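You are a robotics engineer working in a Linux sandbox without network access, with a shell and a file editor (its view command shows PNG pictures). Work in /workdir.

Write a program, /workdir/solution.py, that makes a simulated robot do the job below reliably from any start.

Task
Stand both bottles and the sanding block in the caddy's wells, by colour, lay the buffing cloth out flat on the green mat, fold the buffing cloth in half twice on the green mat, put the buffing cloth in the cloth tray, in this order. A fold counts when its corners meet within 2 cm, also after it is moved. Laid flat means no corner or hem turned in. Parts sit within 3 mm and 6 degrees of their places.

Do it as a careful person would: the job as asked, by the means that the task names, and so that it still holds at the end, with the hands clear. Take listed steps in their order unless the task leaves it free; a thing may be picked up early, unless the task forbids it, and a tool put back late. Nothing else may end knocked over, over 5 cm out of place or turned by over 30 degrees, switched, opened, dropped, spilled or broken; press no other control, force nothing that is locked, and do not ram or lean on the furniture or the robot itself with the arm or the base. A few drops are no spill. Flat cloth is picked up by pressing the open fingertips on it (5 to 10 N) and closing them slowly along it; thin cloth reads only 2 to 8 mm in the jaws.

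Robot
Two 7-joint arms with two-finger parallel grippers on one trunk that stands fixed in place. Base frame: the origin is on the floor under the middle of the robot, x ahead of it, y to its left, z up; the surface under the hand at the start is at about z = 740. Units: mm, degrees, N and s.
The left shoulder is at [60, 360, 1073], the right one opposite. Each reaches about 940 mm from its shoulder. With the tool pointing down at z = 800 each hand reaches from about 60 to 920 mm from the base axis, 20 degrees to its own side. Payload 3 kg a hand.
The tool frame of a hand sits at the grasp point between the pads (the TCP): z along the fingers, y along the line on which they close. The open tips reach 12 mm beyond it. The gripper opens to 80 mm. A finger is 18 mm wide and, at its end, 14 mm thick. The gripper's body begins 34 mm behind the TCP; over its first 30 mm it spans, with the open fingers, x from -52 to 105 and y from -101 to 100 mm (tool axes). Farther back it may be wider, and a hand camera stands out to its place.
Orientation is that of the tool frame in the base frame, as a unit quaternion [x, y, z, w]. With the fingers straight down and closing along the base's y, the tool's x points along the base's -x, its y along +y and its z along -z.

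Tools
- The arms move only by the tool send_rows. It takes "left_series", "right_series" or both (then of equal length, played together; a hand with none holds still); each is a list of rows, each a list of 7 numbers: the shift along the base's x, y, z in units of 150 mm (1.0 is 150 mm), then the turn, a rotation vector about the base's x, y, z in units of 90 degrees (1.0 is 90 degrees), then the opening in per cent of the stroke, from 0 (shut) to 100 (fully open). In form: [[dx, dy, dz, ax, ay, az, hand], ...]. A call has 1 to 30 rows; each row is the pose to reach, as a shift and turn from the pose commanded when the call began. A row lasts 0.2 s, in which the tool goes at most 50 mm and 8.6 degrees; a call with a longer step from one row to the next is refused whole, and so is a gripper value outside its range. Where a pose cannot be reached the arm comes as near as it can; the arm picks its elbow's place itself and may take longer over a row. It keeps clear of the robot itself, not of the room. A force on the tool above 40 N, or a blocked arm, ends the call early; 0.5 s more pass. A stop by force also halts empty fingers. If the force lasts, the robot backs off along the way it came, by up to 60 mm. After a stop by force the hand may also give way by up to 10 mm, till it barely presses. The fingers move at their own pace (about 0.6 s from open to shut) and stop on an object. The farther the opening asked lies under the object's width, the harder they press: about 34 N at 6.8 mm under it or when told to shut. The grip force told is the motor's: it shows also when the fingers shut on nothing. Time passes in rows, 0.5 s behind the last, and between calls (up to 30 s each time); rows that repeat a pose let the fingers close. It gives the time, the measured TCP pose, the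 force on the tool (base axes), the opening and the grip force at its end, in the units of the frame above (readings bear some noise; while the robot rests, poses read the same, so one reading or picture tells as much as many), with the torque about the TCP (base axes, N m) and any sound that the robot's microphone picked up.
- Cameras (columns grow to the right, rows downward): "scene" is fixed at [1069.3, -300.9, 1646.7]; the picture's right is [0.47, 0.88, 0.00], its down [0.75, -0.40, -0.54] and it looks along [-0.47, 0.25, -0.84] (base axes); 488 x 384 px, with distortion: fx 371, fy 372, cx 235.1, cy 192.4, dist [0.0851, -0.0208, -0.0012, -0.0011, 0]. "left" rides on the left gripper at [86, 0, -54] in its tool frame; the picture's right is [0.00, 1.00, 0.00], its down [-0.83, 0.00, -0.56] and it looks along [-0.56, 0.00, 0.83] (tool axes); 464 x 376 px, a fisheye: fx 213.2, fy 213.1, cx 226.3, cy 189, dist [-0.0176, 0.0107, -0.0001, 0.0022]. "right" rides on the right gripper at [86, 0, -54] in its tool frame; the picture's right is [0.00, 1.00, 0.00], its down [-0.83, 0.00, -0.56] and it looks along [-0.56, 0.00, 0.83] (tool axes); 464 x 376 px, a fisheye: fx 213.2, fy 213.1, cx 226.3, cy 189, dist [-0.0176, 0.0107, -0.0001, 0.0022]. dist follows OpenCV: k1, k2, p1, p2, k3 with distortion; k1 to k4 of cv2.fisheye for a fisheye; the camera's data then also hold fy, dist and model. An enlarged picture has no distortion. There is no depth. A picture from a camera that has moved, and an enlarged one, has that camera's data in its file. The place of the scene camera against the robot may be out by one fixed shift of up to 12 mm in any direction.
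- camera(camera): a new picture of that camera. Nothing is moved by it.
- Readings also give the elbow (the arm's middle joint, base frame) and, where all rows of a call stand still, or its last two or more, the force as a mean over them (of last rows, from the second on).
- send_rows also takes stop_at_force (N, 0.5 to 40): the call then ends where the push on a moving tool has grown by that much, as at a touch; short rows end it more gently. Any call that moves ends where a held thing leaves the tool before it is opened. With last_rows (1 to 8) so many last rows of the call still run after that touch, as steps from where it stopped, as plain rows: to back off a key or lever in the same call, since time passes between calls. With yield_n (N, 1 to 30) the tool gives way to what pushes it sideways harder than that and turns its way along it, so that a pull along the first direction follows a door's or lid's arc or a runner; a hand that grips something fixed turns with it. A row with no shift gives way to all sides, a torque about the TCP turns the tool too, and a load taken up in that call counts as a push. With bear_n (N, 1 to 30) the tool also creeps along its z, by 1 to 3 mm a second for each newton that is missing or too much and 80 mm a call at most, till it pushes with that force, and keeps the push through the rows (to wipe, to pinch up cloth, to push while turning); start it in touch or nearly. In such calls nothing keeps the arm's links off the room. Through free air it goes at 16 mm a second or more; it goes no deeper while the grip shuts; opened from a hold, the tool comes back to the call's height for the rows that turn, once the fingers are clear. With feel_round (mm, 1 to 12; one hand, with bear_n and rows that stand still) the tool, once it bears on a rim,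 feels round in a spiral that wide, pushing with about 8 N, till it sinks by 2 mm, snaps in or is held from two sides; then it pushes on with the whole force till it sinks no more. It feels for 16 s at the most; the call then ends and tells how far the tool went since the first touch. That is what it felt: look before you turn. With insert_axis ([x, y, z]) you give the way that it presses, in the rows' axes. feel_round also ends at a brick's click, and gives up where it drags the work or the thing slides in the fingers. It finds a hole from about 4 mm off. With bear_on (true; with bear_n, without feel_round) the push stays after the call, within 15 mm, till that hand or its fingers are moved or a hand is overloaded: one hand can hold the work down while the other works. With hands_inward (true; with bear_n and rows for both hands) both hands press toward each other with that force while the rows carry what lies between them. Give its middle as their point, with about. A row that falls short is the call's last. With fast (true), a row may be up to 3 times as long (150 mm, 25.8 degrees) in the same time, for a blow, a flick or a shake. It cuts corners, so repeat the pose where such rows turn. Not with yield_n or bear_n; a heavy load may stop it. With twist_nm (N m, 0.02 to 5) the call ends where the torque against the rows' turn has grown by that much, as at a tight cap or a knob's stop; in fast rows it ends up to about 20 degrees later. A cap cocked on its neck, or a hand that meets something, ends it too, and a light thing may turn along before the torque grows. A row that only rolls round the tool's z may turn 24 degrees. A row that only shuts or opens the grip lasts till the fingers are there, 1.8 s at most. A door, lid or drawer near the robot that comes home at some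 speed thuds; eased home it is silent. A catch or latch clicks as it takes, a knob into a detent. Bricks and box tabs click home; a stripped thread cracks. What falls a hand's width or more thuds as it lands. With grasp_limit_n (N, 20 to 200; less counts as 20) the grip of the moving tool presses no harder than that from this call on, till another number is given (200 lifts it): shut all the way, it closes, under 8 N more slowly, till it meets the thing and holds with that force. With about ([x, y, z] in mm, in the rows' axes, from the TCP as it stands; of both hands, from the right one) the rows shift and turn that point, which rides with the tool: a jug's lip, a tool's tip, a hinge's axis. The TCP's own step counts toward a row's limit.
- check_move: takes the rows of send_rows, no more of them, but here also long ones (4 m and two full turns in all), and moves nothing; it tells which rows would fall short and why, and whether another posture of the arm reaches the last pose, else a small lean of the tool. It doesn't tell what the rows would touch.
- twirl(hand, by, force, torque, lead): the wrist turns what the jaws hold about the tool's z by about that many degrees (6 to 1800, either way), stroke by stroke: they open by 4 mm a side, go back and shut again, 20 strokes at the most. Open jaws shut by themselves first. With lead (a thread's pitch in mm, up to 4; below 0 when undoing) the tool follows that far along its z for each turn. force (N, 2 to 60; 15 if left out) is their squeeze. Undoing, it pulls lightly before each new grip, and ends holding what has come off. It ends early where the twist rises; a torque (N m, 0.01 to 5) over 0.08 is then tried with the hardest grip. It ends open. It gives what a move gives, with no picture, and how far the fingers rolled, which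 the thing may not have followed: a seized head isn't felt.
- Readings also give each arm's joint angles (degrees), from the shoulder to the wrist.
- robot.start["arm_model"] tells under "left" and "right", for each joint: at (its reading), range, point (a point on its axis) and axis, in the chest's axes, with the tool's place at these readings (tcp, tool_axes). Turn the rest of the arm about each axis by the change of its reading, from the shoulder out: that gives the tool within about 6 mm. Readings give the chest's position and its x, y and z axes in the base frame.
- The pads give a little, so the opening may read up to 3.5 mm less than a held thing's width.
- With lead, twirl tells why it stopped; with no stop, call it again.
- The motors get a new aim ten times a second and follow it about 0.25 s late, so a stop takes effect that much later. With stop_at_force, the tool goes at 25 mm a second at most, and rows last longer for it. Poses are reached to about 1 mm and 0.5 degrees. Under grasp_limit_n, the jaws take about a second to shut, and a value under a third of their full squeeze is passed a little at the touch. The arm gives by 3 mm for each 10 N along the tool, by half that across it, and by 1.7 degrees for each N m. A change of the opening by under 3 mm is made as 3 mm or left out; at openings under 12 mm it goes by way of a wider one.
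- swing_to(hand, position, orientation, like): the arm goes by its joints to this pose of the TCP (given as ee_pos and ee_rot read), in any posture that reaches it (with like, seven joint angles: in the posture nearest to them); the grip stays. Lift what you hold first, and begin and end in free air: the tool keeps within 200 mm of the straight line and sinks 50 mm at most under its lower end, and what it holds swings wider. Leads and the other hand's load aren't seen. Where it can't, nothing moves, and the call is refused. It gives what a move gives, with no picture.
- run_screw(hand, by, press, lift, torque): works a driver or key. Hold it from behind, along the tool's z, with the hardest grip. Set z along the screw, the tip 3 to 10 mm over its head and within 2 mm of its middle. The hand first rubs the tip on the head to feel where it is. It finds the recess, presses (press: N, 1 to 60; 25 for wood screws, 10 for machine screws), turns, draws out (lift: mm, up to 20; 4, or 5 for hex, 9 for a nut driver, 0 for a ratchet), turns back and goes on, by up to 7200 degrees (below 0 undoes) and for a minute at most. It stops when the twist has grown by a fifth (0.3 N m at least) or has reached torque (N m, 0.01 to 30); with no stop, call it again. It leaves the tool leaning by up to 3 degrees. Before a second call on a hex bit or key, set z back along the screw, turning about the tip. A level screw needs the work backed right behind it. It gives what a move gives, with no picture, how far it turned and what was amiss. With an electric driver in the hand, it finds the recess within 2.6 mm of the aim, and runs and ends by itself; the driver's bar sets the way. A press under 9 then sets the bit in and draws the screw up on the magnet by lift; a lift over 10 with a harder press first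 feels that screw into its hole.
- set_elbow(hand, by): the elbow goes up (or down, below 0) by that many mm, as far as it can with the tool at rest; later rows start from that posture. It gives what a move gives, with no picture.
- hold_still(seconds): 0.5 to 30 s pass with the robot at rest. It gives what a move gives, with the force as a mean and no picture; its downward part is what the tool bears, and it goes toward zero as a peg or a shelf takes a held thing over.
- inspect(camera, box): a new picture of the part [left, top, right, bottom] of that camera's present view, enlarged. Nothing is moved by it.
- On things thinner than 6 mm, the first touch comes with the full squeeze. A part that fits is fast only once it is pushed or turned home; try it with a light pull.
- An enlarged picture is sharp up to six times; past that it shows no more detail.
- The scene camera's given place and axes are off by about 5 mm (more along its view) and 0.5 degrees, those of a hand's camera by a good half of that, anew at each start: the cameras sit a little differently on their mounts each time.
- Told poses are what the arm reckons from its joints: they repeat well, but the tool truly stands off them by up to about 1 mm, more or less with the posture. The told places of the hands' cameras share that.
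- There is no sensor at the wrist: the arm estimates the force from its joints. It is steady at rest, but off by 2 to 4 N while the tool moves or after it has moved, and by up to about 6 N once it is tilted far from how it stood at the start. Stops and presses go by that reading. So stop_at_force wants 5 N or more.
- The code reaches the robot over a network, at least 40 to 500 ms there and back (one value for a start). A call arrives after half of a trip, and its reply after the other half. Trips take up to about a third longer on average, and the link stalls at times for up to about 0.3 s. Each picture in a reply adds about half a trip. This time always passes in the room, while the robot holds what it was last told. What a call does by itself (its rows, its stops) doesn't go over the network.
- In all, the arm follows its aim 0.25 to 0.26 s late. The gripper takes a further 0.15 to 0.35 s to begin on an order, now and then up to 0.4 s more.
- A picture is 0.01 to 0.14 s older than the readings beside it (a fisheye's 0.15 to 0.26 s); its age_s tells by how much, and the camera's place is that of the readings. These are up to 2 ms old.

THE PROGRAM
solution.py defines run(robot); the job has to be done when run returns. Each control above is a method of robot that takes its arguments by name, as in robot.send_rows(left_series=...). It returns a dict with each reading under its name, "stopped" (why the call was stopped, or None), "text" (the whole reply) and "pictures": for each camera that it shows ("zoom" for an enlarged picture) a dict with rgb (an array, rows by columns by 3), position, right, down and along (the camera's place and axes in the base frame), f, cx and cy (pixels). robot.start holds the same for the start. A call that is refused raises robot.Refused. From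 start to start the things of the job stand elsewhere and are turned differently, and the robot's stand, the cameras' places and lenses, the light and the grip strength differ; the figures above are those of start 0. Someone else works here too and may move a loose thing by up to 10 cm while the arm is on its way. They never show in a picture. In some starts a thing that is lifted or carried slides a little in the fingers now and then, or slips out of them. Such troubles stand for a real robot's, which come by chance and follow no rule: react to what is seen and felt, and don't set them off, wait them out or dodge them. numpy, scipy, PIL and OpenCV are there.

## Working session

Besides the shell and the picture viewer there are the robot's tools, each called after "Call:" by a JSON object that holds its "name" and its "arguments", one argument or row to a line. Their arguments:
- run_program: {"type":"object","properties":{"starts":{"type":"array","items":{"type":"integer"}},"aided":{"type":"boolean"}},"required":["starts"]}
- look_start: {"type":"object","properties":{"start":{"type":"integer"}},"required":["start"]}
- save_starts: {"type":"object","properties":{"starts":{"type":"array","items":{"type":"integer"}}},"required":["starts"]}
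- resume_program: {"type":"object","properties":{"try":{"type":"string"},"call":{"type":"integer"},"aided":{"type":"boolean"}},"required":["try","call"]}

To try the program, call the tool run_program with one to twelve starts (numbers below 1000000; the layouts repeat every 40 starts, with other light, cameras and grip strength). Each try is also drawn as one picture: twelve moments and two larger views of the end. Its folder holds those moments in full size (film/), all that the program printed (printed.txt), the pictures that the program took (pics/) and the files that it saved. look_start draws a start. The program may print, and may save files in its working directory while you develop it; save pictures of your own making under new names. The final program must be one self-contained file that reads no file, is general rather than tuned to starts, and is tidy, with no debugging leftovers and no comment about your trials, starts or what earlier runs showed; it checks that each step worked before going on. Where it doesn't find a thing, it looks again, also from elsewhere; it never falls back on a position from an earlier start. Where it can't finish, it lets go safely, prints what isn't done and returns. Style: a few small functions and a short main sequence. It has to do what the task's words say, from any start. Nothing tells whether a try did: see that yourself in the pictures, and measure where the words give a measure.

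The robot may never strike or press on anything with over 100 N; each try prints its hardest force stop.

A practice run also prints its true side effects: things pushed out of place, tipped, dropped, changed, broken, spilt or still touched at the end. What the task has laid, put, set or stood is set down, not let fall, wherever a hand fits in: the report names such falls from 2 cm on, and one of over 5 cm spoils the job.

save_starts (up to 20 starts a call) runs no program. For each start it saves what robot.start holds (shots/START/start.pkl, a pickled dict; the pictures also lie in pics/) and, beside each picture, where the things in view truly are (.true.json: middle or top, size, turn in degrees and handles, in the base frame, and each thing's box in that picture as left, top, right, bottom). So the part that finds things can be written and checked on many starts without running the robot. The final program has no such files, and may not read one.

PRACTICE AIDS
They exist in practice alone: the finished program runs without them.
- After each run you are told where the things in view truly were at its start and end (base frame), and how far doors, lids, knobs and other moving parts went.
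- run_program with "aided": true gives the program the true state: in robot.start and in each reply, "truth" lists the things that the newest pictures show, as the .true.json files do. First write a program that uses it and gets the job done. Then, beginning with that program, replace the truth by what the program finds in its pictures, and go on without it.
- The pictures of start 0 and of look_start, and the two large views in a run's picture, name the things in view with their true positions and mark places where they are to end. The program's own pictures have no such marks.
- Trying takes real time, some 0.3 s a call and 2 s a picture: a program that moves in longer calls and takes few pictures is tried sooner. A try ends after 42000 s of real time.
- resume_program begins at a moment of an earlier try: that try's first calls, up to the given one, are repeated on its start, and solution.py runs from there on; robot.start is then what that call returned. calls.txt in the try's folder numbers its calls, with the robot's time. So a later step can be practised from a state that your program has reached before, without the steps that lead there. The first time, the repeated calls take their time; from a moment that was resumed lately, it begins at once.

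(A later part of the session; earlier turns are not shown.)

```bash
cd /workdir; wc -l src/*.py dev/q.py dev/k8.py dev/dbg.py; cat src/h_main.py; cat dev/q.py dev/k8.py
```

```text
   293 src/a_core.py
   186 src/b_see.py
   212 src/c1_partsee.py
   204 src/c2_parts.py
   158 src/d1_clothsee.py
    80 src/d2_stack.py
   207 src/e_hold.py
   217 src/f_spread.py
   219 src/g_fold.py
    51 src/h_main.py
    43 dev/q.py
     3 dev/k8.py
    71 dev/dbg.py
  1944 total


# ---------------------------------------------------------------- the job

def find_tray(rig, tray, caddy):
    """Looks where the tray stands now, and notes its rim and the caddy as the things to keep clear of."""
    cam = look_down(rig, nearer_hand(tray.centre), tray.centre, 230)
    tray = find_sheet([cam], 'blue', TRAY_SIZE, TRAY_RIM - 3) or survey(rig)[1]
    rim = [[*tray.at(*p), TRAY_RIM] for t in np.linspace(-105, 105, 15) for edge in (-105, 105) for p in ((t, edge), (edge, t))]
    rig.obstacles = np.vstack([caddy, rim])
    log('tray', (tray.centre - rig.robot.T['cloth tray_top']['top'][:2]).round(), round(wrap(tray.angle - rig.robot.T['cloth tray_top']['yaw'], 90)))
    return tray


def do_cloth(rig, mat, tray, caddy):
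    """Spreads the cloth, folds it twice and stows it. Where a step goes wrong, it is spread anew."""
    side, open_corner = int(np.sign(mat.local(tray.centre)[1])), None
    for attempts_left in range(11, -1, -1):
        try:
            tray = find_tray(rig, tray, caddy)
            sheet, open_corner = spread_cloth(rig, mat, tray, open_corner), None
            dbg_flat(rig, mat, sheet, side)
            ends = fold_once(rig, mat, sheet, side)
            open_corner = ends[1][0, :2]
            square, lead = fold_again(rig, mat, ends)
            tray = find_tray(rig, tray, caddy)
            open_corner = tray.at(-HALF / 2, -side * HALF / 2)
            stow(rig, mat, tray, square, lead)
            dbg_done(rig)
            return
        except Failed as problem:
            dbg_failed(rig, problem)
            put_down(rig, mat)
            if not attempts_left:
                raise


def run(robot):
    robot = Spy(robot)  # DBG
    rig = Rig(robot)
    robot.rig = rig  # DBG
    try:
        mat, tray = survey(rig)
        rig.obstacles = caddy = fill_caddy(rig, mat, tray)
        for hand in HANDS:
            mat = measure_mat(rig, hand, mat)
        rig.mat_dbg = (mat.centre, mat.angle, mat.size)  # DBG
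        do_cloth(rig, mat, tray, caddy)
    except (Failed, robot.Refused) as problem:
        print('The job is not done:', problem)
    park(rig)

def begin(robot,m=None):
    robot=Spy(robot); rig=Rig(robot); robot.rig=rig
    t=truth(robot.start,'green mat'); mat=Rect(t['top'],wrap(t['yaw'],90),MAT_SIZE); rig.mat_dbg=(mat.centre,mat.angle,mat.size)
    t=truth(robot.start,'cloth tray','top'); rig.tray=Rect(t['top'],t['yaw'],(210,210)); robot.keep(robot.start); rig.obstacles=fake_obstacles(rig,mat,rig.tray)
    return rig,mat
def fake_obstacles(rig,mat,tray):
    T=rig.robot.T; parts=make_parts(); sd=-np.sign(mat.local(tray.centre)[1]); caddy=np.array([*mat.at(-70*sd,270*sd),BENCH,mat.angle+90+90*sd])
    P=[put(p.shape.skin,p.seat(caddy)) for p in parts]+[put(p.shape.skin,[*T[p.name]['centre'][:2],BENCH,T[p.name]['yaw']]) for p in parts if p.name in T]
    P.append([[*tray.at(*p),TRAY_RIM] for t in np.linspace(-105,105,15) for e in (-105,105) for p in ((t,e),(e,t))])
    return np.vstack(P)
def state(rig,mat,name,xy=None,half=200):
    v=see_cloth(rig,mat,mat.at(-50,0) if xy is None else xy,half); dbg(rig,name,v); return Quad(v.outline)
def dbg_side(rig,xy,half=90):
    hand=nearer_hand(xy); _n[0]+=1; cv2.imwrite(f'd{_n[0]:02d}_s.png',picture(rig,hand,put(box_body(2*half,2*half,0,25),[*xy,MAT,0]))['rgb'][::-1,::-1,::-1])
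def stack(rig,e,o):
    C=corners(rig)[rig.order]; return ' '.join(f'{(c-C[0])[:2]@e:.0f},{(c-C[0])[:2]@o:.0f},{c[2]-C[0][2]:.0f}' for c in C[1:])+f' => {spread_of(rig)}'
def dbg_stack(rig,cams,corner,inward,floor,found):
    _n[0]+=1; C=corners(rig); side=rig.side; e,o=(way(heading(-inward)+s*side*45) for s in (1,-1))
    near=np.linalg.norm(C[:,:2]-corner,axis=1)<130; kind='tray' if floor>MAT else 'square' if near.sum()>2 else 'strip'
    if kind=='strip':
        e,o=(e,o) if o[0]<e[0] else (-o,e); top=list(rig.top); low=[i for i in range(4) if i not in top]; f=lambda i:C[i,:2]@e
        rig.order=[max(low,key=f),max(top,key=f),min(top,key=f),min(low,key=f)]
    O=rig.order; ids=O if kind!='strip' else O[:2] if near[O[0]] else O[:1:-1]; base=C[ids[0]]
    F=lambda c:f'{(c-base)[:2]@e:.0f},{(c-base)[:2]@o:.0f},{c[2]-base[2]:.0f}'
    pickle.dump(dict(cams=cams,cam=cams[1],c=corner,inward=inward,C=C,order=O,ids=ids,floor=floor,e=e,o=o),open(f'c{_n[0]:03d}_{kind}.pkl','wb'))
    log('RESULT',kind+('' if kind!='strip' else 'B' if ids[0]==O[0] else 'A'),' '.join(F(C[i]) for i in ids[1:]),'=%d/%d'%spread_of(rig) if kind!='strip' else '','| given',F(np.r_[corner,base[2]])[:-2],'seen',' '.join(f'{F(t)}({100*s:.0f})' for s,t in found[::-1]),'@',rig.robot.calls)
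def cycle(rig,mat,tray,sheet):
    side=rig.side=int(np.sign(mat.local(tray.centre)[1])); rig.top=np.argsort(corners(rig)[:,0])[:2]
    ends=fold_once(rig,mat,sheet,side); rig.open_corner=ends[1][0,:2]
    square,lead=fold_again(rig,mat,ends); rig.open_corner=tray.at(-70,-70*side)
    stow(rig,mat,tray,square,lead); log('RESULT DONE',spread_of(rig))
BUDGET=2600
class TimeUp(Failed): pass
def dbg_flat(rig,mat,sheet,side):
    rig.side=side; rig.top=np.argsort(corners(rig)[:,0])[:2]
    log('RESULT flat',np.round(sheet.spans),round(sheet.blunt),round(sheet.ragged),rig.truth_cloth['lies_open'],rig.truth_cloth['top_z'],'call',rig.robot.calls,'real',round(time.time()-_T0))
def dbg_done(rig):
    log('RESULT DONE',spread_of(rig),'real',round(time.time()-_T0))
    if time.time()-_T0<BUDGET: raise Failed('again')
def dbg_failed(rig,problem):
    log('RESULT FAILED',problem,'real',round(time.time()-_T0))
    if time.time()-_T0>BUDGET+300: raise Failed('time')
def require(c,p):
    if not c and ('apart' in p or 'turned in' in p): log('RESULT WOULD FAIL',p)
    elif not c: raise Failed(p)
```

```bash
cd /workdir; cat src/g_fold.py
```

```text
# ---------------------------------------------------------------- folding and stowing the cloth

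PROBE, INSETS = 0, (13, 36)
FOLD_GAP, LANDING = 50.0, 36.0          # scoop for the first fold, and how far short of the lower hem it ends
END_GAP, END_DEPTH, END_WIDTH = 45.0, 1.9, 92.0     # scoop at the end of the once folded cloth
END_INSET, END_LANDING, END_SKEW = 26.0, 56.0, 8.0
SPINE_GAP, SPINE_DEPTH = 44.0, 3.1                  # scoop at the second crease


def seen_near(rig, hand, mat, xy):
    """The points of cloth round a place on the mat, from that place, as the camera of a holding hand shows them."""
    plan = Plan(picture(rig, hand), xy, 70, MAT + 3, 0.7)
    mask = ndimage.binary_opening(cloth_mask(plan, mat), iterations=2)
    return plan.points[mask.ravel(), :2] - xy


def corner_near(rig, hand, mat, xy, back, out):
    """The corner of the lying cloth near a place, whose two edges face these ways."""
    points = seen_near(rig, hand, mat, xy)
    if len(points) < 500:
        return xy
    points = points[np.linalg.norm(points - points[np.argmax(points @ (out + back))], axis=1) < 30]
    return xy + np.percentile(points @ back, 98) * back + np.percentile(points @ out, 99) * out


def at_edge(spots, outline, inward, gap):
    """The poses of a scoop, each shifted to where the edge truly is in front of its fingers."""
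    def shift(xy):
        points = outline[np.abs((outline - xy) @ left_of(inward)) < 13] - xy
        return min(points @ inward, default=SHY - gap) + gap - SHY

    return {h: changed(q, xy=q[:2] + shift(q[:2] + TIP * finger_way(q)[:2]) * inward) for h, q in spots.items()}


def zigzag(start, angle, steps):
    return [pair_poses(start + run * way(angle - 90), MAT + z, angle, WIDTH) for run, z in steps]


def reaching_pair(middle, z, angle):
    """Both hands one behind the other, tilted as far as the farther one needs it and lifted clear of the bench."""
    for tilt in range(0, 31, 2):
        poses = pair_poses(middle, z, angle, END_WIDTH, tilt * np.sign(way(angle)[0]) * way(angle))
        if all(stretch(h, q) < ARM_SPAN for h, q in poses.items()):
            break
    lift = max(0, 9 - min(map(body_height, poses.values())))
    return {h: changed(q, z=z + lift) for h, q in poses.items()}


def end_over_end(obstacles, a, b):
    """The cost, the poses to scoop and those to carry for the easiest way to lay corner a of the once folded cloth
    onto corner b. Its open side runs between them and faces the robot."""
    options, inward = [], unit(b - a)
    across = -left_of(inward) * np.sign(inward[1])
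    start = a + (END_INSET + END_WIDTH / 2) * across
    for hand, tilt in itertools.product(HANDS, (0, 7)):
        angle = 90 + wrap(heading(-SIDE[hand] * across) - 90)
        spots = pair_poses(start + (END_GAP - SHY) * inward, MAT + 17, angle, END_WIDTH, tilt * across)
        path = [reaching_pair(start + run * inward + END_SKEW * run / 250 * across, MAT + z, angle)
                for run, z in ((68, 50), (105, 86), (HALF, 100), (195, 88), (norm(b - a) - END_LANDING, 34))]
        cost = (strain({h: scooping(q, inward, END_DEPTH, END_GAP) for h, q in spots.items()}, obstacles, True)
                + strain(path[-1], obstacles, True) + tilt)
        options.append((cost, spots, path))
    return min(options, key=first)


def place_for_folds(mat, obstacles, side):
    """Where the open side of the once folded cloth is best laid, for its end on this side to be folded over:
    its middle and its angle."""
    def cost(start, angle):
        end = side * HALF * way(angle)
        return (sum(end_over_end(obstacles, start + error + end, start + error - end)[0] for error in ((8, -15), (8, 15)))
                + strain(zigzag(start, angle, [(210, 130)])[0], obstacles)
                + 6 * max(0, 20 + overhang(mat, start + HALF / 2 * way(angle - 90), angle, (CLOTH, HALF))))

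    return min(((mat.at(u + 2.4 * abs(turn), v), mat.angle + 90 + side * turn)
                for u in (-168, -181) for v in range(-40, 41, 16) for turn in range(0, 25, 6)), key=lambda place: cost(*place))


def lay_half_over(rig, mat, sheet, start, angle):
    """Lifts the flat cloth by its near hem, lays half of it away from the robot and the other half back on top,
    onto the lower corners as they are seen. Returns those corners."""
    (_, spots), middle = min(((hem_grasp(mat, rig.obstacles, m, unit(sheet.centre - m), WIDTH), m) for m in sheet.middles
                              if m[0] < sheet.centre[0] - 60), key=lambda o: o[0][0])
    inward = unit(sheet.centre - middle)
    facing = heading(inward) + 90
    lift = zigzag(middle, facing, [(60, 150)]) + swing(middle + 90 * inward, facing, start - 66 * way(angle - 90), angle, MAT + 315, WIDTH)
    require(spots and scoop(rig, at_edge(spots, sheet.outline, inward, FOLD_GAP), inward, HEM_DEPTH, FOLD_GAP) and carry(rig, lift, hold=5)
            and carry(rig, zigzag(start, angle, ((-66, 270), (210, 130), (170, 108), (120, 78))), step=22, hold=1), 'the first fold was not made')
    for steps in ([(LANDING + 30, 62)], [(LANDING + 12, 38), (LANDING, 22)]):
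        left, right = (corner_near(rig, h, mat, start + SIDE[h] * HALF * way(angle), way(angle + 90), SIDE[h] * way(angle))
                       for h in HANDS)
        log('  corners', left.round(), right.round(), ((left + right) / 2 - start).round())
        start, angle = (left + right) / 2, heading(left - right)
        require(carry(rig, zigzag(start, angle, steps), step=15, hold=1), 'the first fold was not made')
    let_go(rig, HANDS)
    for end in (1, -1):
        for inset in INSETS:
            if PROBE: Stack(rig, start + end * HALF * way(angle), way(angle - 90 - 45 * end), MAT)  # DBG
            smooth(rig, start + end * (HALF - inset) * way(angle) + 6 * way(angle - 90), way(angle - 90), END_DEPTH)
    return left, right


def lay_end_over(rig, strip, a, b):
    """Lays the end of the once folded cloth with corner a onto the one with corner b. The opening hands go on
    forward, so that the gripped edge does not fall back."""
    cost, spots, path = end_over_end(rig.obstacles, a, b)
    log('fold again', round(cost), [round(p['left'][2] - MAT) for p in path])
    inward = unit(b - a)
    require(cost < 560, 'the end of the folded cloth is out of reach')
    if not (scoop(rig, at_edge(spots, strip.outline, inward, END_GAP), inward, END_DEPTH, END_GAP)
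            and carry(rig, path, step=18, hold=1, exact=True)):
        return False
    rig.grip(HANDS, [16])
    rig.move({h: [changed(q, xy=q[:2] + run * inward, z=q[2] + up, gap=gap) for run, up, gap in ((22, 0, 60), (50, 4, 60), (65, 25, 60), (65, 70, 60))]
              for h, q in path[-1].items()}, step=10)
    dbg_side(rig, b - 60 * inward - 66 * left_of(inward) * np.sign(inward[1]))
    for inset in (110, 44, 20):
        if PROBE: Stack(rig, b, -unit(inward + left_of(inward) * np.sign(inward[1])), MAT)  # DBG
        smooth(rig, b - 14 * inward - inset * left_of(inward) * np.sign(inward[1]), -inward, SPINE_DEPTH)
    return True


def draw_into_tray(rig, hand, tray, square, lead):
    """Takes the folded cloth by its second crease, which faces this way, and draws it over the rim into the tray.
    The grip is well away from the open side, where it would pull the layers apart."""
    middle = max(square.middles, key=lambda m: m @ lead)
    lead, into = unit(middle - square.centre), SIDE[hand] * tray.axes[1]
    middle = middle - SIDE[hand] * 28 * left_of(lead)
    spots = at_edge({hand: pose(middle, MAT + 17, yaw_for(hand, middle, heading(lead) + 90, 180), gap=0)}, square.outline, -lead, SPINE_GAP)
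    q = spots[hand]
    path = [changed(q, z=830)] + [changed(q, xy=tray.at(u, SIDE[hand] * v), z=z, yaw=q[3] + wrap(heading(into) - heading(lead)))
                                  for u, v, z in ((-14, -110, 830), (16, 7, 830), (25, 40, 800), (30, 61, TRAY_FLOOR + 20))]
    if not (scoop(rig, spots, -lead, SPINE_DEPTH, SPINE_GAP) and carry(rig, [{hand: p} for p in path], step=15, hold=1)):
        return False
    let_go(rig, [hand])
    return True


def folded_shape(rig, mat, xy, long):
    """The sides of the folded cloth round a place, which must be half as wide as the cloth and this long."""
    view = see_cloth(rig, mat, xy, long / 2 + 62)
    dbg(rig, 's', view)
    quad = Quad(view.outline)
    log('RESULT shape', np.round(quad.spans), round(quad.blunt), round(quad.ragged), 'call', rig.robot.calls)
    require(quad.matches(HALF + 5, long, 32), 'the cloth is not folded in half')
    return quad


def match_pair(rig, strip, corner, aim):
    """Slides an upper corner of the once folded cloth to this offset from the lower one. Returns both."""
    inward, lower = strip.inward(corner), np.array([*corner, MAT + 2])
    for attempt in range(4):
        stack = Stack(rig, corner, inward, MAT)
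        if stack.below and norm(stack.below[0] - lower) < 14:
            lower = stack.below[0]
        shift = (lower - stack.top)[:2] + aim
        if attempt == 3 or norm(shift) < 5 + attempt:
            return np.array([stack.top, lower])
        nudge(rig, stack.top[:2] + 22 * inward, inward, shift, MAT)


def match_stack(rig, square, corner, floor, lowest):
    """Draws the upper layers at the open corner onto the lowest one, whose place is told from the first look.
    The second layer follows the top one half way. Returns the corners, the top one first."""
    inward, lower = square.inward(corner), None
    for attempt in range(4):
        stack = Stack(rig, corner, inward, floor)
        lower = lowest(stack) if lower is None else lower
        shift = (lower - (2 * stack.top + [*stack.below, stack.top][0]) / 3)[:2] + 2 * inward
        if attempt == 3 or norm(shift) < 6 + attempt:
            require(stack.sure > 0.7, 'a corner of the cloth is turned in')
            return np.array([stack.top, *stack.below, lower])
        nudge(rig, stack.top[:2] + 30 * inward, inward, shift, floor)


def require_meeting(corners, limit):
    apart = np.linalg.norm(corners[:, None] - corners, axis=2).max()
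    log('RESULT apart', round(apart, 1))
    require(apart < limit, f'the corners of the folded cloth are {apart:.0f} mm apart')


def fold_once(rig, mat, sheet, side):
    """Folds the flat cloth in half. Returns the corners that meet at each end, those on this side first."""
    a, b = lay_half_over(rig, mat, sheet, *place_for_folds(mat, rig.obstacles, side))[::side]
    strip = folded_shape(rig, mat, mat.at(-70, 0), CLOTH)
    ends = [match_pair(rig, strip, a, 9 * unit(b - a)), match_pair(rig, strip, b, 0)]
    for corners in ends:
        require_meeting(corners, 18)
    return ends


def fold_again(rig, mat, ends):
    """Folds the cloth in half once more, its first end onto the other. Returns the way that the new crease faces."""
    a, b = (corners[:, :2].mean(0) for corners in ends)
    for _ in range(3):
        strip = folded_shape(rig, mat, mat.at(-70, 0), CLOTH)
        if lay_end_over(rig, strip, a, b):
            square = folded_shape(rig, mat, strip.centre + (b - a) / 4, HALF + 5)
            corners = match_stack(rig, square, b, MAT, lambda _: ends[1][1])
            require_meeting(np.vstack([corners, ends[1]]), 19)
            return square, unit(a - b)
        put_down(rig, mat)
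    raise Failed('the second fold was not made')


def stow(rig, mat, tray, square, lead):
    """Puts the folded cloth in the tray, and sets its corners right again."""
    hand = 'left' if mat.local(tray.centre)[1] > 0 else 'right'
    for _ in range(3):
        if draw_into_tray(rig, hand, tray, folded_shape(rig, mat, square.centre, HALF + 5), lead):
            square = folded_shape(rig, mat, tray.centre, HALF + 5)
            log('RESULT in tray', (tray.local(square.centre) * [1, SIDE[hand]]).round(), round(tray.inset(square.outline).min()), round(SIDE[hand] * wrap(heading(square.middles[0] - square.middles[2]) - tray.angle, 90)))
            require(tray.inset(square.outline).min() > -6, 'the cloth does not lie in the tray')
            corner = min(square.corners, key=lambda c: tray.local(c) @ [1, SIDE[hand]])
            return require_meeting(match_stack(rig, square, corner, TRAY_FLOOR, lambda s: [s.top, *s.below][-1]), 19)
        put_down(rig, mat)
    raise Failed('the cloth was not put in the tray')
```

```bash
cd /workdir; for d in runs/123_start*; do echo "== $d"; grep -E "RESULT (flat|square|tray|DONE|FAILED|WOULD|in tray)|^tray|fold again" $d/log.txt | cut -c1-170; done
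```

```text
== runs/123_start0
tray [-0.  1.] 0
RESULT flat [288. 294.] 3 9 0.97 756.0 call 144 real 427
fold again 93 [50, 86, 100, 88, 34]
RESULT square 3,-5,0 -3,-23,9 -24,-1,1 =31/32 | given 1,-1 seen 2,-4,1(82) -27,0,-3(60) -25,-2,2(91) @ 271
RESULT square 4,-5,0 2,-23,10 -14,-1,0 =27/29 | given 1,-1 seen 3,-0,4(67) 2,6,13(32) -13,-0,4(94) @ 280
RESULT square 7,-5,0 11,-25,10 -4,-3,2 =27/29 | given 1,-1 seen 7,-3,2(49) 6,-4,2(79) -4,-3,5(95) @ 289
tray [-0. -0.] 0
RESULT in tray [-1. -1.] 18 -2
RESULT tray -6,-2,1 -11,-24,11 -28,-4,2 =28/28 | given 4,1 seen 1,8,13(70) -8,2,7(71) -28,-3,5(89) @ 314
RESULT DONE (28, 28) real 1121
RESULT FAILED again real 1121
tray [-0.  1.] 0
RESULT flat [287. 295.] 8 5 0.94 761.0 call 629 real 2452
fold again 91 [50, 86, 100, 88, 34]
RESULT square -0,-10,14 -12,-25,1 -19,-32,26 =37/46 | given -8,1 seen 4,-2,19(29) -13,-18,13(57) -16,-25,12(72) @ 762
RESULT square -0,-9,23 -8,-3,1 -15,-2,29 =16/33 | given -8,1 seen -2,10,15(46) -11,5,13(80) -14,-3,10(75) @ 771
RESULT WOULD FAIL the corners of the folded cloth are 21 mm apart
tray [-0.  1.] 0
RESULT in tray [2. 8.] 17 -3
RESULT tray -13,-36,21 -10,-33,-1 -31,-44,25 =53/59 | given 13,5 seen -9,-15,-5(-22) -12,-39,-5(-17) -21,-50,-5(-45) @ 795
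RESULT WOULD FAIL a corner of the cloth is turned in
RESULT DONE (53, 59) real 3067
== runs/123_start1
tray [1. 0.] 0
RESULT flat [282. 291.] 8 9 0.92 757.0 call 341 real 1421
fold again 137 [50, 86, 100, 88, 34]
RESULT square -10,21,5 6,-7,11 -1,-4,12 =32/32 | given -2,0 seen -11,22,7(79) 7,-9,11(85) -2,-5,12(91) @ 476
RESULT WOULD FAIL the corners of the folded cloth are 36 mm apart
tray [1. 0.] 0
RESULT in tray [ 5. 12.] 16 -1
RESULT tray -9,19,7 2,-11,13 -12,-3,14 =32/32 | given 6,22 seen 12,19,0(-142) -9,19,8(81) -14,0,14(65) @ 501
RESULT tray -10,23,7 2,-5,13 -13,8,14 =30/31 | given 5,21 seen 0,-3,1(58) -9,24,9(86) -16,10,14(64) @ 510
RESULT WOULD FAIL a corner of the cloth is turned in
RESULT DONE (30, 31) real 2131
RESULT FAILED again real 2131
tray [1. 1.] 0
RESULT FAILED the cloth does not lie flat real 5253
== runs/123_start13
tray [1. 1.] 0
RESULT flat [291. 294.] 9 8 0.95 758.0 call 198 real 709
fold again 102 [50, 86, 100, 88, 34]
RESULT square 0,-4,2 -31,-15,4 -16,3,17 =34/34 | given 0,5 seen 1,-4,5(81) -12,9,21(76) -20,3,15(86) @ 324
RESULT square 13,-8,2 -17,-17,5 -2,2,19 =31/31 | given 0,5 seen 13,-6,5(70) 0,5,9(76) -7,2,15(77) @ 333
tray [1. 2.] 0
RESULT in tray [ 2. 14.] 11 -1
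RESULT tray 7,-7,3 -21,-17,3 -17,2,16 =30/30 | given 6,6 seen 7,-6,5(66) -14,7,15(79) -21,2,14(78) @ 357
RESULT DONE (30, 30) real 1435
RESULT FAILED again real 1435
RESULT FAILED the tray was not found real 1449
RESULT FAILED the tray was not found real 1463
RESULT FAILED the tray was not found real 1477
RESULT FAILED the tray was not found real 1493
RESULT FAILED the tray was not found real 1507
RESULT FAILED the tray was not found real 1521
RESULT FAILED the tray was not found real 1535
RESULT FAILED the tray was not found real 1549
RESULT FAILED the tray was not found real 1562
RESULT FAILED the tray was not found real 1576
RESULT FAILED the tray was not found real 1589
== runs/123_start14
tray [1. 1.] 0
RESULT flat [296. 298.] 4 5 1.0 756.0 call 221 real 826
fold again 200 [50, 86, 100, 88, 34]
RESULT square -1,-6,2 15,-16,0 -6,-9,8 =22/24 | given 4,8 seen -1,1,3(65) 15,-13,4(78) -8,-9,10(95) @ 338
RESULT square -1,-1,2 17,-3,0 -7,8,4 =26/26 | given 4,8 seen 17,0,4(40) 17,-1,3(79) -7,9,7(95) @ 347
RESULT WOULD FAIL the corners of the folded cloth are 26 mm apart
tray [-0.  1.] 0
RESULT in tray [5. 8.] 15 -3
RESULT tray -2,-1,2 8,-8,4 -16,2,5 =26/26 | given 10,4 seen 1,1,6(52) 8,-6,8(80) -16,3,8(91) @ 368
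RESULT tray -1,-2,2 12,-11,2 -5,-4,8 =18/19 | given 10,4 seen -0,2,5(50) 12,-9,6(82) -6,-3,10(94) @ 377
RESULT tray -1,-2,2 15,-13,2 -2,-6,7 =20/20 | given 10,4 seen 9,-3,8(-10) 14,-11,4(84) -3,-7,8(94) @ 386
RESULT DONE (20, 20) real 1515
RESULT FAILED again real 1515
tray [0. 1.] 0
RESULT flat [285. 294.] 8 9 0.92 762.0 call 842 real 3771
fold again 173 [50, 86, 100, 88, 34]
RESULT square -5,4,8 -35,22,-4 -37,-4,10 =41/41 | given 1,-3 seen -2,8,23(35) -20,16,23(-14) -35,-12,7(76) @ 992
RESULT square -3,3,8 -26,21,-5 -12,-1,14 =34/34 | given 1,-3 seen 1,-2,1(72) -9,-18,-5(25) -8,-10,10(66) @ 1003
RESULT square -3,3,8 -26,21,-5 -13,-0,14 =34/34 | given 1,-3 seen 1,20,23(-55) -4,-10,14(15) -7,-7,14(57) @ 1014
RESULT WOULD FAIL a corner of the cloth is turned in
tray [1. 1.] 0
RESULT in tray [ 5. 11.] 19 2
RESULT tray -9,2,4 -28,18,-9 -20,-5,7 =33/35 | given 1,20 seen 1,-1,-0(57) -29,20,-6(81) -14,-8,9(54) @ 1038
RESULT tray -10,4,5 -34,29,-9 -31,12,9 =45/46 | given 1,20 seen -17,11,-0(56) -37,29,-7(69) -30,4,3(74) @ 1047
RESULT tray -10,6,4 -37,38,-7 -35,24,12 =53/54 | given 1,20 seen -20,-7,-9(-33) -15,20,12(36) -32,15,2(83) @ 1056
RESULT DONE (53, 54) real 4535
== runs/123_start15
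tray [-0.  1.] 0
RESULT flat [293. 294.] 8 8 0.98 756.0 call 186 real 662
fold again 227 [50, 86, 100, 88, 34]
RESULT square -20,10,0 6,-5,11 -115,-62,30 =134/136 | given 1,9 seen 0,2,2(39) -1,1,2(75) 5,-5,13(88) @ 329
RESULT square -22,14,0 2,6,12 -118,-60,30 =136/138 | given 1,9 seen -11,7,0(-51) -12,6,0(-9) 3,5,14(89) @ 338
tray [-0.  0.] 0
RESULT in tray [2. 7.] 20 -1
RESULT tray -18,13,0 -3,2,15 -18,-12,5 =25/26 | given 1,15 seen 1,1,2(83) -3,0,15(67) -17,-12,19(78) @ 366
RESULT tray -18,13,0 5,8,8 -8,4,9 =24/25 | given 1,15 seen 9,24,0(-102) 6,8,11(77) -7,12,15(65) @ 375
RESULT tray -17,11,0 9,-0,4 -4,2,9 =28/29 | given 1,15 seen 6,3,7(29) 9,-1,6(78) -5,4,10(92) @ 384
RESULT DONE (28, 29) real 1488
RESULT FAILED again real 1488
tray [-0.  1.] 0
RESULT FAILED the cloth does not lie flat real 5452
== runs/123_start16
tray [-1.  1.] 0
RESULT flat [283. 289.] 7 11 0.94 759.0 call 156 real 579
fold again 168 [50, 86, 100, 88, 34]
RESULT square 6,-6,8 -22,-12,17 -23,-16,9 =31/31 | given 1,0 seen 6,-9,8(82) -30,-8,7(75) -23,-17,13(86) @ 288
RESULT square 14,-5,5 -4,-4,14 -6,-8,12 =21/22 | given 1,-1 seen 15,-7,7(89) -13,-1,8(88) -9,-11,11(93) @ 297
RESULT square 20,-1,2 1,-0,14 -1,-3,13 =21/23 | given 1,-1 seen 19,-5,3(86) -8,2,7(89) -3,-6,12(93) @ 306
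RESULT WOULD FAIL the corners of the folded cloth are 28 mm apart
tray [-2.  1.] 0
RESULT in tray [-1.  8.] 12 -2
RESULT tray 2,1,9 -29,4,18 -30,1,10 =31/34 | given 6,10 seen 3,0,11(85) -28,9,12(42) -27,0,15(85) @ 337
RESULT tray 6,0,7 -16,6,15 -15,1,13 =23/24 | given 6,10 seen 7,0,9(84) -21,11,9(86) -16,1,13(92) @ 346
RESULT tray 8,0,2 -2,1,16 2,-4,14 =10/17 | given 6,10 seen 10,1,6(80) -10,5,8(87) 3,-4,16(92) @ 355
RESULT WOULD FAIL the corners of the folded cloth are 20 mm apart
RESULT DONE (10, 17) real 1500
RESULT FAILED again real 1500
tray [-1.  1.] 0
RESULT flat [291. 296.] 12 9 0.95 757.0 call 546 real 2450
RESULT WOULD FAIL the corners of the folded cloth are 24 mm apart
fold again 96 [50, 86, 100, 88, 34]
RESULT square -8,35,12 -47,21,6 -157,-78,5 =187/187 | given -21,32 seen -11,37,8(81) -1,36,24(38) -7,19,13(88) @ 704
RESULT square -15,37,14 -62,24,10 -157,-78,2 =182/183 | given -21,32 seen -19,37,4(80) -13,28,13(86) -21,20,11(91) @ 713
tray [-1.  1.] 0
RESULT in tray [ 6. -8.] 0 1
RESULT tray -14,34,-2 -60,26,-8 -164,-68,-17 =182/183 | given 11,45 seen -18,38,-12(78) -9,28,-0(80) -18,20,-2(80) @ 741
RESULT tray -13,38,-3 -65,37,-6 -163,-68,-16 =184/185 | given 11,45 seen 2,29,-16(-154) -16,41,-9(78) -21,35,-1(86) @ 750
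RESULT DONE (184, 185) real 3223
== runs/123_start18
tray [0. 0.] 0
RESULT flat [288. 296.] 11 10 0.96 756.0 call 214 real 895
fold again 88 [50, 86, 100, 88, 34]
RESULT square -2,-1,2 8,-15,4 -19,-6,13 =28/30 | given -1,3 seen -3,-1,3(76) 7,-13,8(81) -21,-6,12(88) @ 337
RESULT square -1,-1,2 9,-11,5 -15,5,9 =28/29 | given -1,3 seen -1,-1,4(61) 8,-12,6(73) -16,6,9(91) @ 346
RESULT WOULD FAIL the corners of the folded cloth are 30 mm apart
tray [0. 0.] 0
RESULT in tray [4. 7.] 19 0
RESULT tray -8,-0,2 -7,-6,5 -33,8,10 =34/35 | given 2,7 seen 3,6,16(69) -7,-7,8(80) -33,7,11(83) @ 371
RESULT tray -7,-1,2 -0,-11,5 -19,-1,13 =21/23 | given 2,7 seen 1,-0,3(83) -1,-11,8(79) -20,-3,13(87) @ 380
RESULT WOULD FAIL the corners of the folded cloth are 23 mm apart
RESULT DONE (21, 23) real 1629
RESULT FAILED again real 1629
tray [-0.  0.] 0
RESULT flat [288. 293.] 8 13 0.95 760.0 call 680 real 3173
fold again 86 [50, 86, 100, 88, 34]
RESULT square -9,7,3 13,-29,-3 13,-2,-1 =42/42 | given -1,0 seen 14,-6,9(-55) -13,7,3(61) 11,-2,1(92) @ 821
RESULT square -14,8,2 11,-30,-3 2,0,1 =46/46 | given -2,-0 seen 7,4,18(-95) 12,8,26(-81) 2,0,3(84) @ 830
tray [0. 1.] 0
RESULT in tray [ 7. -4.] 14 3
RESULT tray -19,5,3 16,-24,-2 -6,-2,3 =45/45 | given 20,4 seen 10,19,-2(-102) 12,-8,9(-35) -6,-2,7(91) @ 855
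RESULT DONE (45, 45) real 3792
== runs/123_start3
tray [2. 1.] 0
RESULT flat [290. 294.] 5 4 0.96 757.0 call 165 real 554
fold again 103 [50, 86, 100, 88, 34]
RESULT square -3,-1,2 -3,-9,4 -28,4,7 =29/29 | given -2,3 seen 1,3,9(84) -5,-9,5(85) -30,5,9(91) @ 298
RESULT square -2,-2,2 5,-11,3 -12,2,7 =22/22 | given -1,2 seen -1,0,6(62) 4,-9,4(81) -13,2,9(95) @ 307
RESULT WOULD FAIL the corners of the folded cloth are 21 mm apart
tray [3. 0.] 0
RESULT in tray [7. 7.] 14 2
RESULT tray 0,-1,2 -9,-19,5 -27,-7,8 =27/29 | given 2,-0 seen 2,1,7(96) 8,4,29(51) -28,-9,8(90) @ 331
RESULT tray 1,-1,1 4,-14,3 -12,-3,7 =19/20 | given 2,-0 seen 0,-1,2(57) 1,-1,4(83) -13,-4,7(95) @ 340
RESULT tray 2,-1,1 9,-12,1 -7,-0,6 =20/20 | given 2,-0 seen 3,1,5(52) 2,-1,2(82) -7,-2,8(96) @ 349
RESULT DONE (20, 20) real 1327
RESULT FAILED again real 1327
tray [3. 0.] 0
RESULT flat [293. 296.] 8 6 0.97 755.0 call 444 real 1797
fold again 100 [50, 86, 100, 88, 34]
RESULT square -5,-2,5 -0,-9,5 -17,5,15 =22/24 | given -2,2 seen 1,-3,3(76) -2,-8,6(73) -21,10,14(50) @ 583
RESULT square -4,-2,4 8,-11,5 -9,4,17 =23/26 | given -2,2 seen 3,2,7(54) 6,-10,5(77) -20,10,9(74) @ 592
RESULT square -4,-1,3 13,-14,3 -2,2,17 =22/26 | given -2,2 seen -1,2,3(59) 8,-2,9(16) -13,9,10(84) @ 601
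RESULT square -4,-3,5 19,-19,0 4,-5,16 =28/28 | given -2,2 seen -1,3,2(58) 18,-16,1(73) -6,3,8(70) @ 610
RESULT WOULD FAIL a corner of the cloth is turned in
RESULT WOULD FAIL the corners of the folded cloth are 31 mm apart
tray [1. 1.] 0
RESULT in tray [ 8. -6.] 11 7
RESULT tray -4,-3,6 13,-20,9 -14,-5,19 =31/33 | given 16,-0 seen -5,-3,6(69) 12,-20,8(80) -9,-20,10(70) @ 634
RESULT tray 1,-4,6 20,-22,7 -5,-8,20 =30/31 | given 15,-0 seen 12,-3,-2(-28) 17,-21,8(73) 1,-23,9(76) @ 643
RESULT DONE (30, 31) real 2540
RESULT FAILED again real 2540
RESULT FAILED the tray was not found real 2551
RESULT FAILED the tray was not found real 2562
RESULT FAILED the tray was not found real 2573
RESULT FAILED the tray was not found real 2584
RESULT FAILED the tray was not found real 2597
RESULT FAILED the tray was not found real 2607
RESULT FAILED the tray was not found real 2618
RESULT FAILED the tray was not found real 2628
RESULT FAILED the tray was not found real 2639
RESULT FAILED the tray was not found real 2650
== runs/123_start5
tray [1. 0.] -1
RESULT flat [291. 294.] 7 8 0.98 756.0 call 158 real 567
fold again 136 [50, 86, 100, 88, 34]
RESULT square -13,-5,0 1,-14,1 -11,-4,4 =17/17 | given 2,1 seen 5,0,6(57) 0,6,9(68) -11,-3,7(92) @ 294
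RESULT square -11,-5,1 7,-14,2 -3,-3,3 =20/20 | given 2,1 seen 2,2,2(47) 0,1,2(88) -4,-4,4(91) @ 303
tray [1. 0.] 0
RESULT in tray [3. 6.] 14 -4
RESULT tray -11,-6,1 -4,-19,11 -20,-3,12 =23/24 | given 2,-1 seen 0,4,8(59) 8,1,27(28) -21,-4,12(90) @ 327
RESULT DONE (23, 24) real 1300
RESULT FAILED again real 1300
tray [1. 1.] 0
RESULT flat [293. 293.] 4 6 0.96 754.0 call 426 real 1827
fold again 149 [50, 86, 100, 88, 34]
RESULT square -0,-4,5 -8,-11,10 -22,-13,18 =25/31 | given -1,-1 seen -1,-5,6(90) -10,-12,10(82) -29,-11,11(85) @ 555
RESULT square 4,-3,2 2,-4,9 -7,-3,19 =10/20 | given -1,-1 seen 3,-4,2(68) 0,1,4(84) -14,-1,11(92) @ 564
RESULT square 8,-3,2 6,-5,9 -3,-3,20 =11/21 | given -1,-1 seen 9,-3,6(67) 0,-0,2(83) -12,-1,10(92) @ 573
tray [0. 0.] 0
RESULT in tray [5. 3.] 17 7
RESULT tray 4,-1,3 2,-1,11 -14,-2,20 =18/25 | given 5,-0 seen 8,5,21(80) -1,7,21(30) -21,-2,9(89) @ 598
RESULT tray 5,-1,3 12,1,11 0,0,20 =12/20 | given 5,-0 seen 11,2,13(78) 9,7,19(52) -7,0,9(92) @ 607
RESULT tray 5,-1,3 16,3,12 5,3,20 =16/21 | given 5,-0 seen 15,4,12(75) 14,10,19(52) -1,3,10(92) @ 616
RESULT DONE (16, 21) real 2578
RESULT FAILED again real 2578
RESULT FAILED the tray was not found real 2588
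RESULT FAILED the tray was not found real 2599
RESULT FAILED the tray was not found real 2611
RESULT FAILED the tray was not found real 2622
RESULT FAILED the tray was not found real 2635
RESULT FAILED the tray was not found real 2647
RESULT FAILED the tray was not found real 2662
RESULT FAILED the tray was not found real 2674
RESULT FAILED the tray was not found real 2686
tray [-1. -5.] -1
RESULT flat [292. 293.] 7 5 0.96 757.0 call 830 real 3159
fold again 144 [50, 86, 100, 88, 34]
RESULT square -4,9,2 -1,-17,19 -19,-9,21 =26/31 | given -0,2 seen -4,4,2(34) -5,10,5(81) -27,-7,11(83) @ 969
RESULT square 0,8,2 13,-17,16 -3,-9,21 =29/32 | given 0,1 seen 0,8,6(52) -0,9,6(87) -12,-7,10(92) @ 978
RESULT square -1,8,1 19,-18,12 1,-11,22 =33/34 | given 0,1 seen 1,9,7(47) -0,9,5(83) -9,-8,10(92) @ 987
RESULT WOULD FAIL the corners of the folded cloth are 19 mm apart
tray [0. 0.] 0
RESULT in tray [ 8. -4.] 3 5
RESULT tray 2,5,3 16,-24,19 -7,-17,23 =32/36 | given 20,5 seen 12,21,0(-85) 1,4,5(79) -17,-16,8(86) @ 1011
RESULT tray 2,6,1 20,-18,16 -2,-7,22 =29/33 | given 19,5 seen 13,21,0(-57) 2,6,2(80) -11,-6,8(90) @ 1020
RESULT tray 4,7,1 22,-15,14 2,-4,22 =28/31 | given 19,5 seen 13,22,0(-64) 3,7,3(80) -8,-3,8(90) @ 1029
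RESULT DONE (28, 31) real 3841
== runs/123_start6
tray [-0. -1.] 0
RESULT flat [282. 289.] 4 10 0.91 762.0 call 576 real 2360
RESULT FAILED the first fold was not made real 2457
tray [-0.  0.] 0
RESULT FAILED the cloth does not lie flat real 5919
== runs/123_start7
tray [0. 1.] 0
RESULT flat [289. 292.] 10 9 0.96 755.0 call 166 real 493
fold again 99 [50, 86, 100, 88, 34]
RESULT square -2,-6,2 -3,-15,9 -20,-6,9 =21/23 | given -1,1 seen 5,4,15(86) 8,6,29(49) -22,-4,9(90) @ 282
RESULT square -1,-7,2 3,-13,8 -18,-4,2 =23/23 | given -1,1 seen 0,1,3(52) 0,2,4(79) -17,-4,5(95) @ 291
RESULT square 1,-6,2 7,-11,10 -8,-4,4 =17/18 | given -1,1 seen 1,2,3(46) -0,1,2(81) -10,-3,6(91) @ 300
tray [ 1. -1.] 0
RESULT in tray [ 3. 11.] 18 1
RESULT tray -1,-5,2 7,-13,10 -16,-5,5 =24/25 | given 7,2 seen 0,-0,1(50) 1,-9,0(22) -16,-4,6(87) @ 325
RESULT DONE (24, 25) real 1139
RESULT FAILED again real 1139
tray [0. 1.] 0
RESULT flat [291. 296.] 5 5 0.99 757.0 call 443 real 1637
fold again 130 [50, 86, 100, 88, 34]
RESULT square -4,0,2 14,-12,11 7,-7,11 =21/23 | given -0,5 seen 2,3,5(58) -0,-0,1(82) 5,-6,10(91) @ 571
RESULT square -3,-0,2 13,-13,14 2,1,11 =20/23 | given -0,5 seen 0,2,1(43) -0,1,1(82) -0,1,11(91) @ 580
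tray [ 0. -0.] 0
RESULT in tray [ 9. -8.] 7 6
RESULT tray 0,0,2 9,-16,20 -11,1,10 =26/28 | given 19,3 seen 12,4,24(46) -0,-1,14(-29) -9,2,13(82) @ 603
RESULT DONE (26, 28) real 2263
RESULT FAILED again real 2263
RESULT FAILED the tray was not found real 2274
RESULT FAILED the tray was not found real 2285
RESULT FAILED the tray was not found real 2296
RESULT FAILED the tray was not found real 2307
RESULT FAILED the tray was not found real 2318
RESULT FAILED the tray was not found real 2329
RESULT FAILED the tray was not found real 2340
RESULT FAILED the tray was not found real 2352
RESULT FAILED the tray was not found real 2363
RESULT FAILED the tray was not found real 2373
== runs/123_start9
tray [0. 0.] 0
RESULT flat [286. 288.] 7 12 0.91 763.0 call 760 real 3750
fold again 108 [50, 86, 100, 88, 34]
RESULT square 4,1,0 23,-56,3 -23,-32,-2 =61/61 | given 1,2 seen 5,6,9(41) 4,0,1(75) -7,-23,20(-1) @ 889
RESULT square 4,1,1 23,-56,4 -24,-28,-2 =61/61 | given 1,2 seen 8,3,10(57) 5,1,3(77) -5,-25,10(81) @ 898
RESULT square 4,1,0 22,-46,5 -27,-16,-1 =58/58 | given 1,1 seen 7,2,5(57) 5,0,2(71) -6,-16,9(88) @ 907
RESULT square 5,2,1 25,-37,6 -29,-9,3 =60/60 | given 1,1 seen 24,-26,-1(56) 5,1,3(78) -8,-8,10(91) @ 916
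tray [ 0. -0.] -1
RESULT in tray [6. 4.] 16 2
RESULT tray -2,0,1 8,-46,8 -38,-12,1 =57/58 | given 17,1 seen -1,0,3(77) 11,-32,3(78) -17,-15,12(77) @ 943
RESULT tray -2,2,1 11,-34,7 -40,-3,2 =60/60 | given 17,1 seen 11,-26,-3(77) 4,13,25(29) -18,-3,12(77) @ 952
RESULT tray -2,3,2 11,-32,7 -42,-2,3 =61/61 | given 16,0 seen -1,-1,-1(57) -1,3,2(69) -17,-2,9(82) @ 961
RESULT tray -1,3,2 13,-32,7 -31,-2,3 =53/53 | given 16,0 seen 16,-2,16(-18) 6,9,26(50) -9,-5,14(84) @ 970
RESULT DONE (53, 53) real 4562
```

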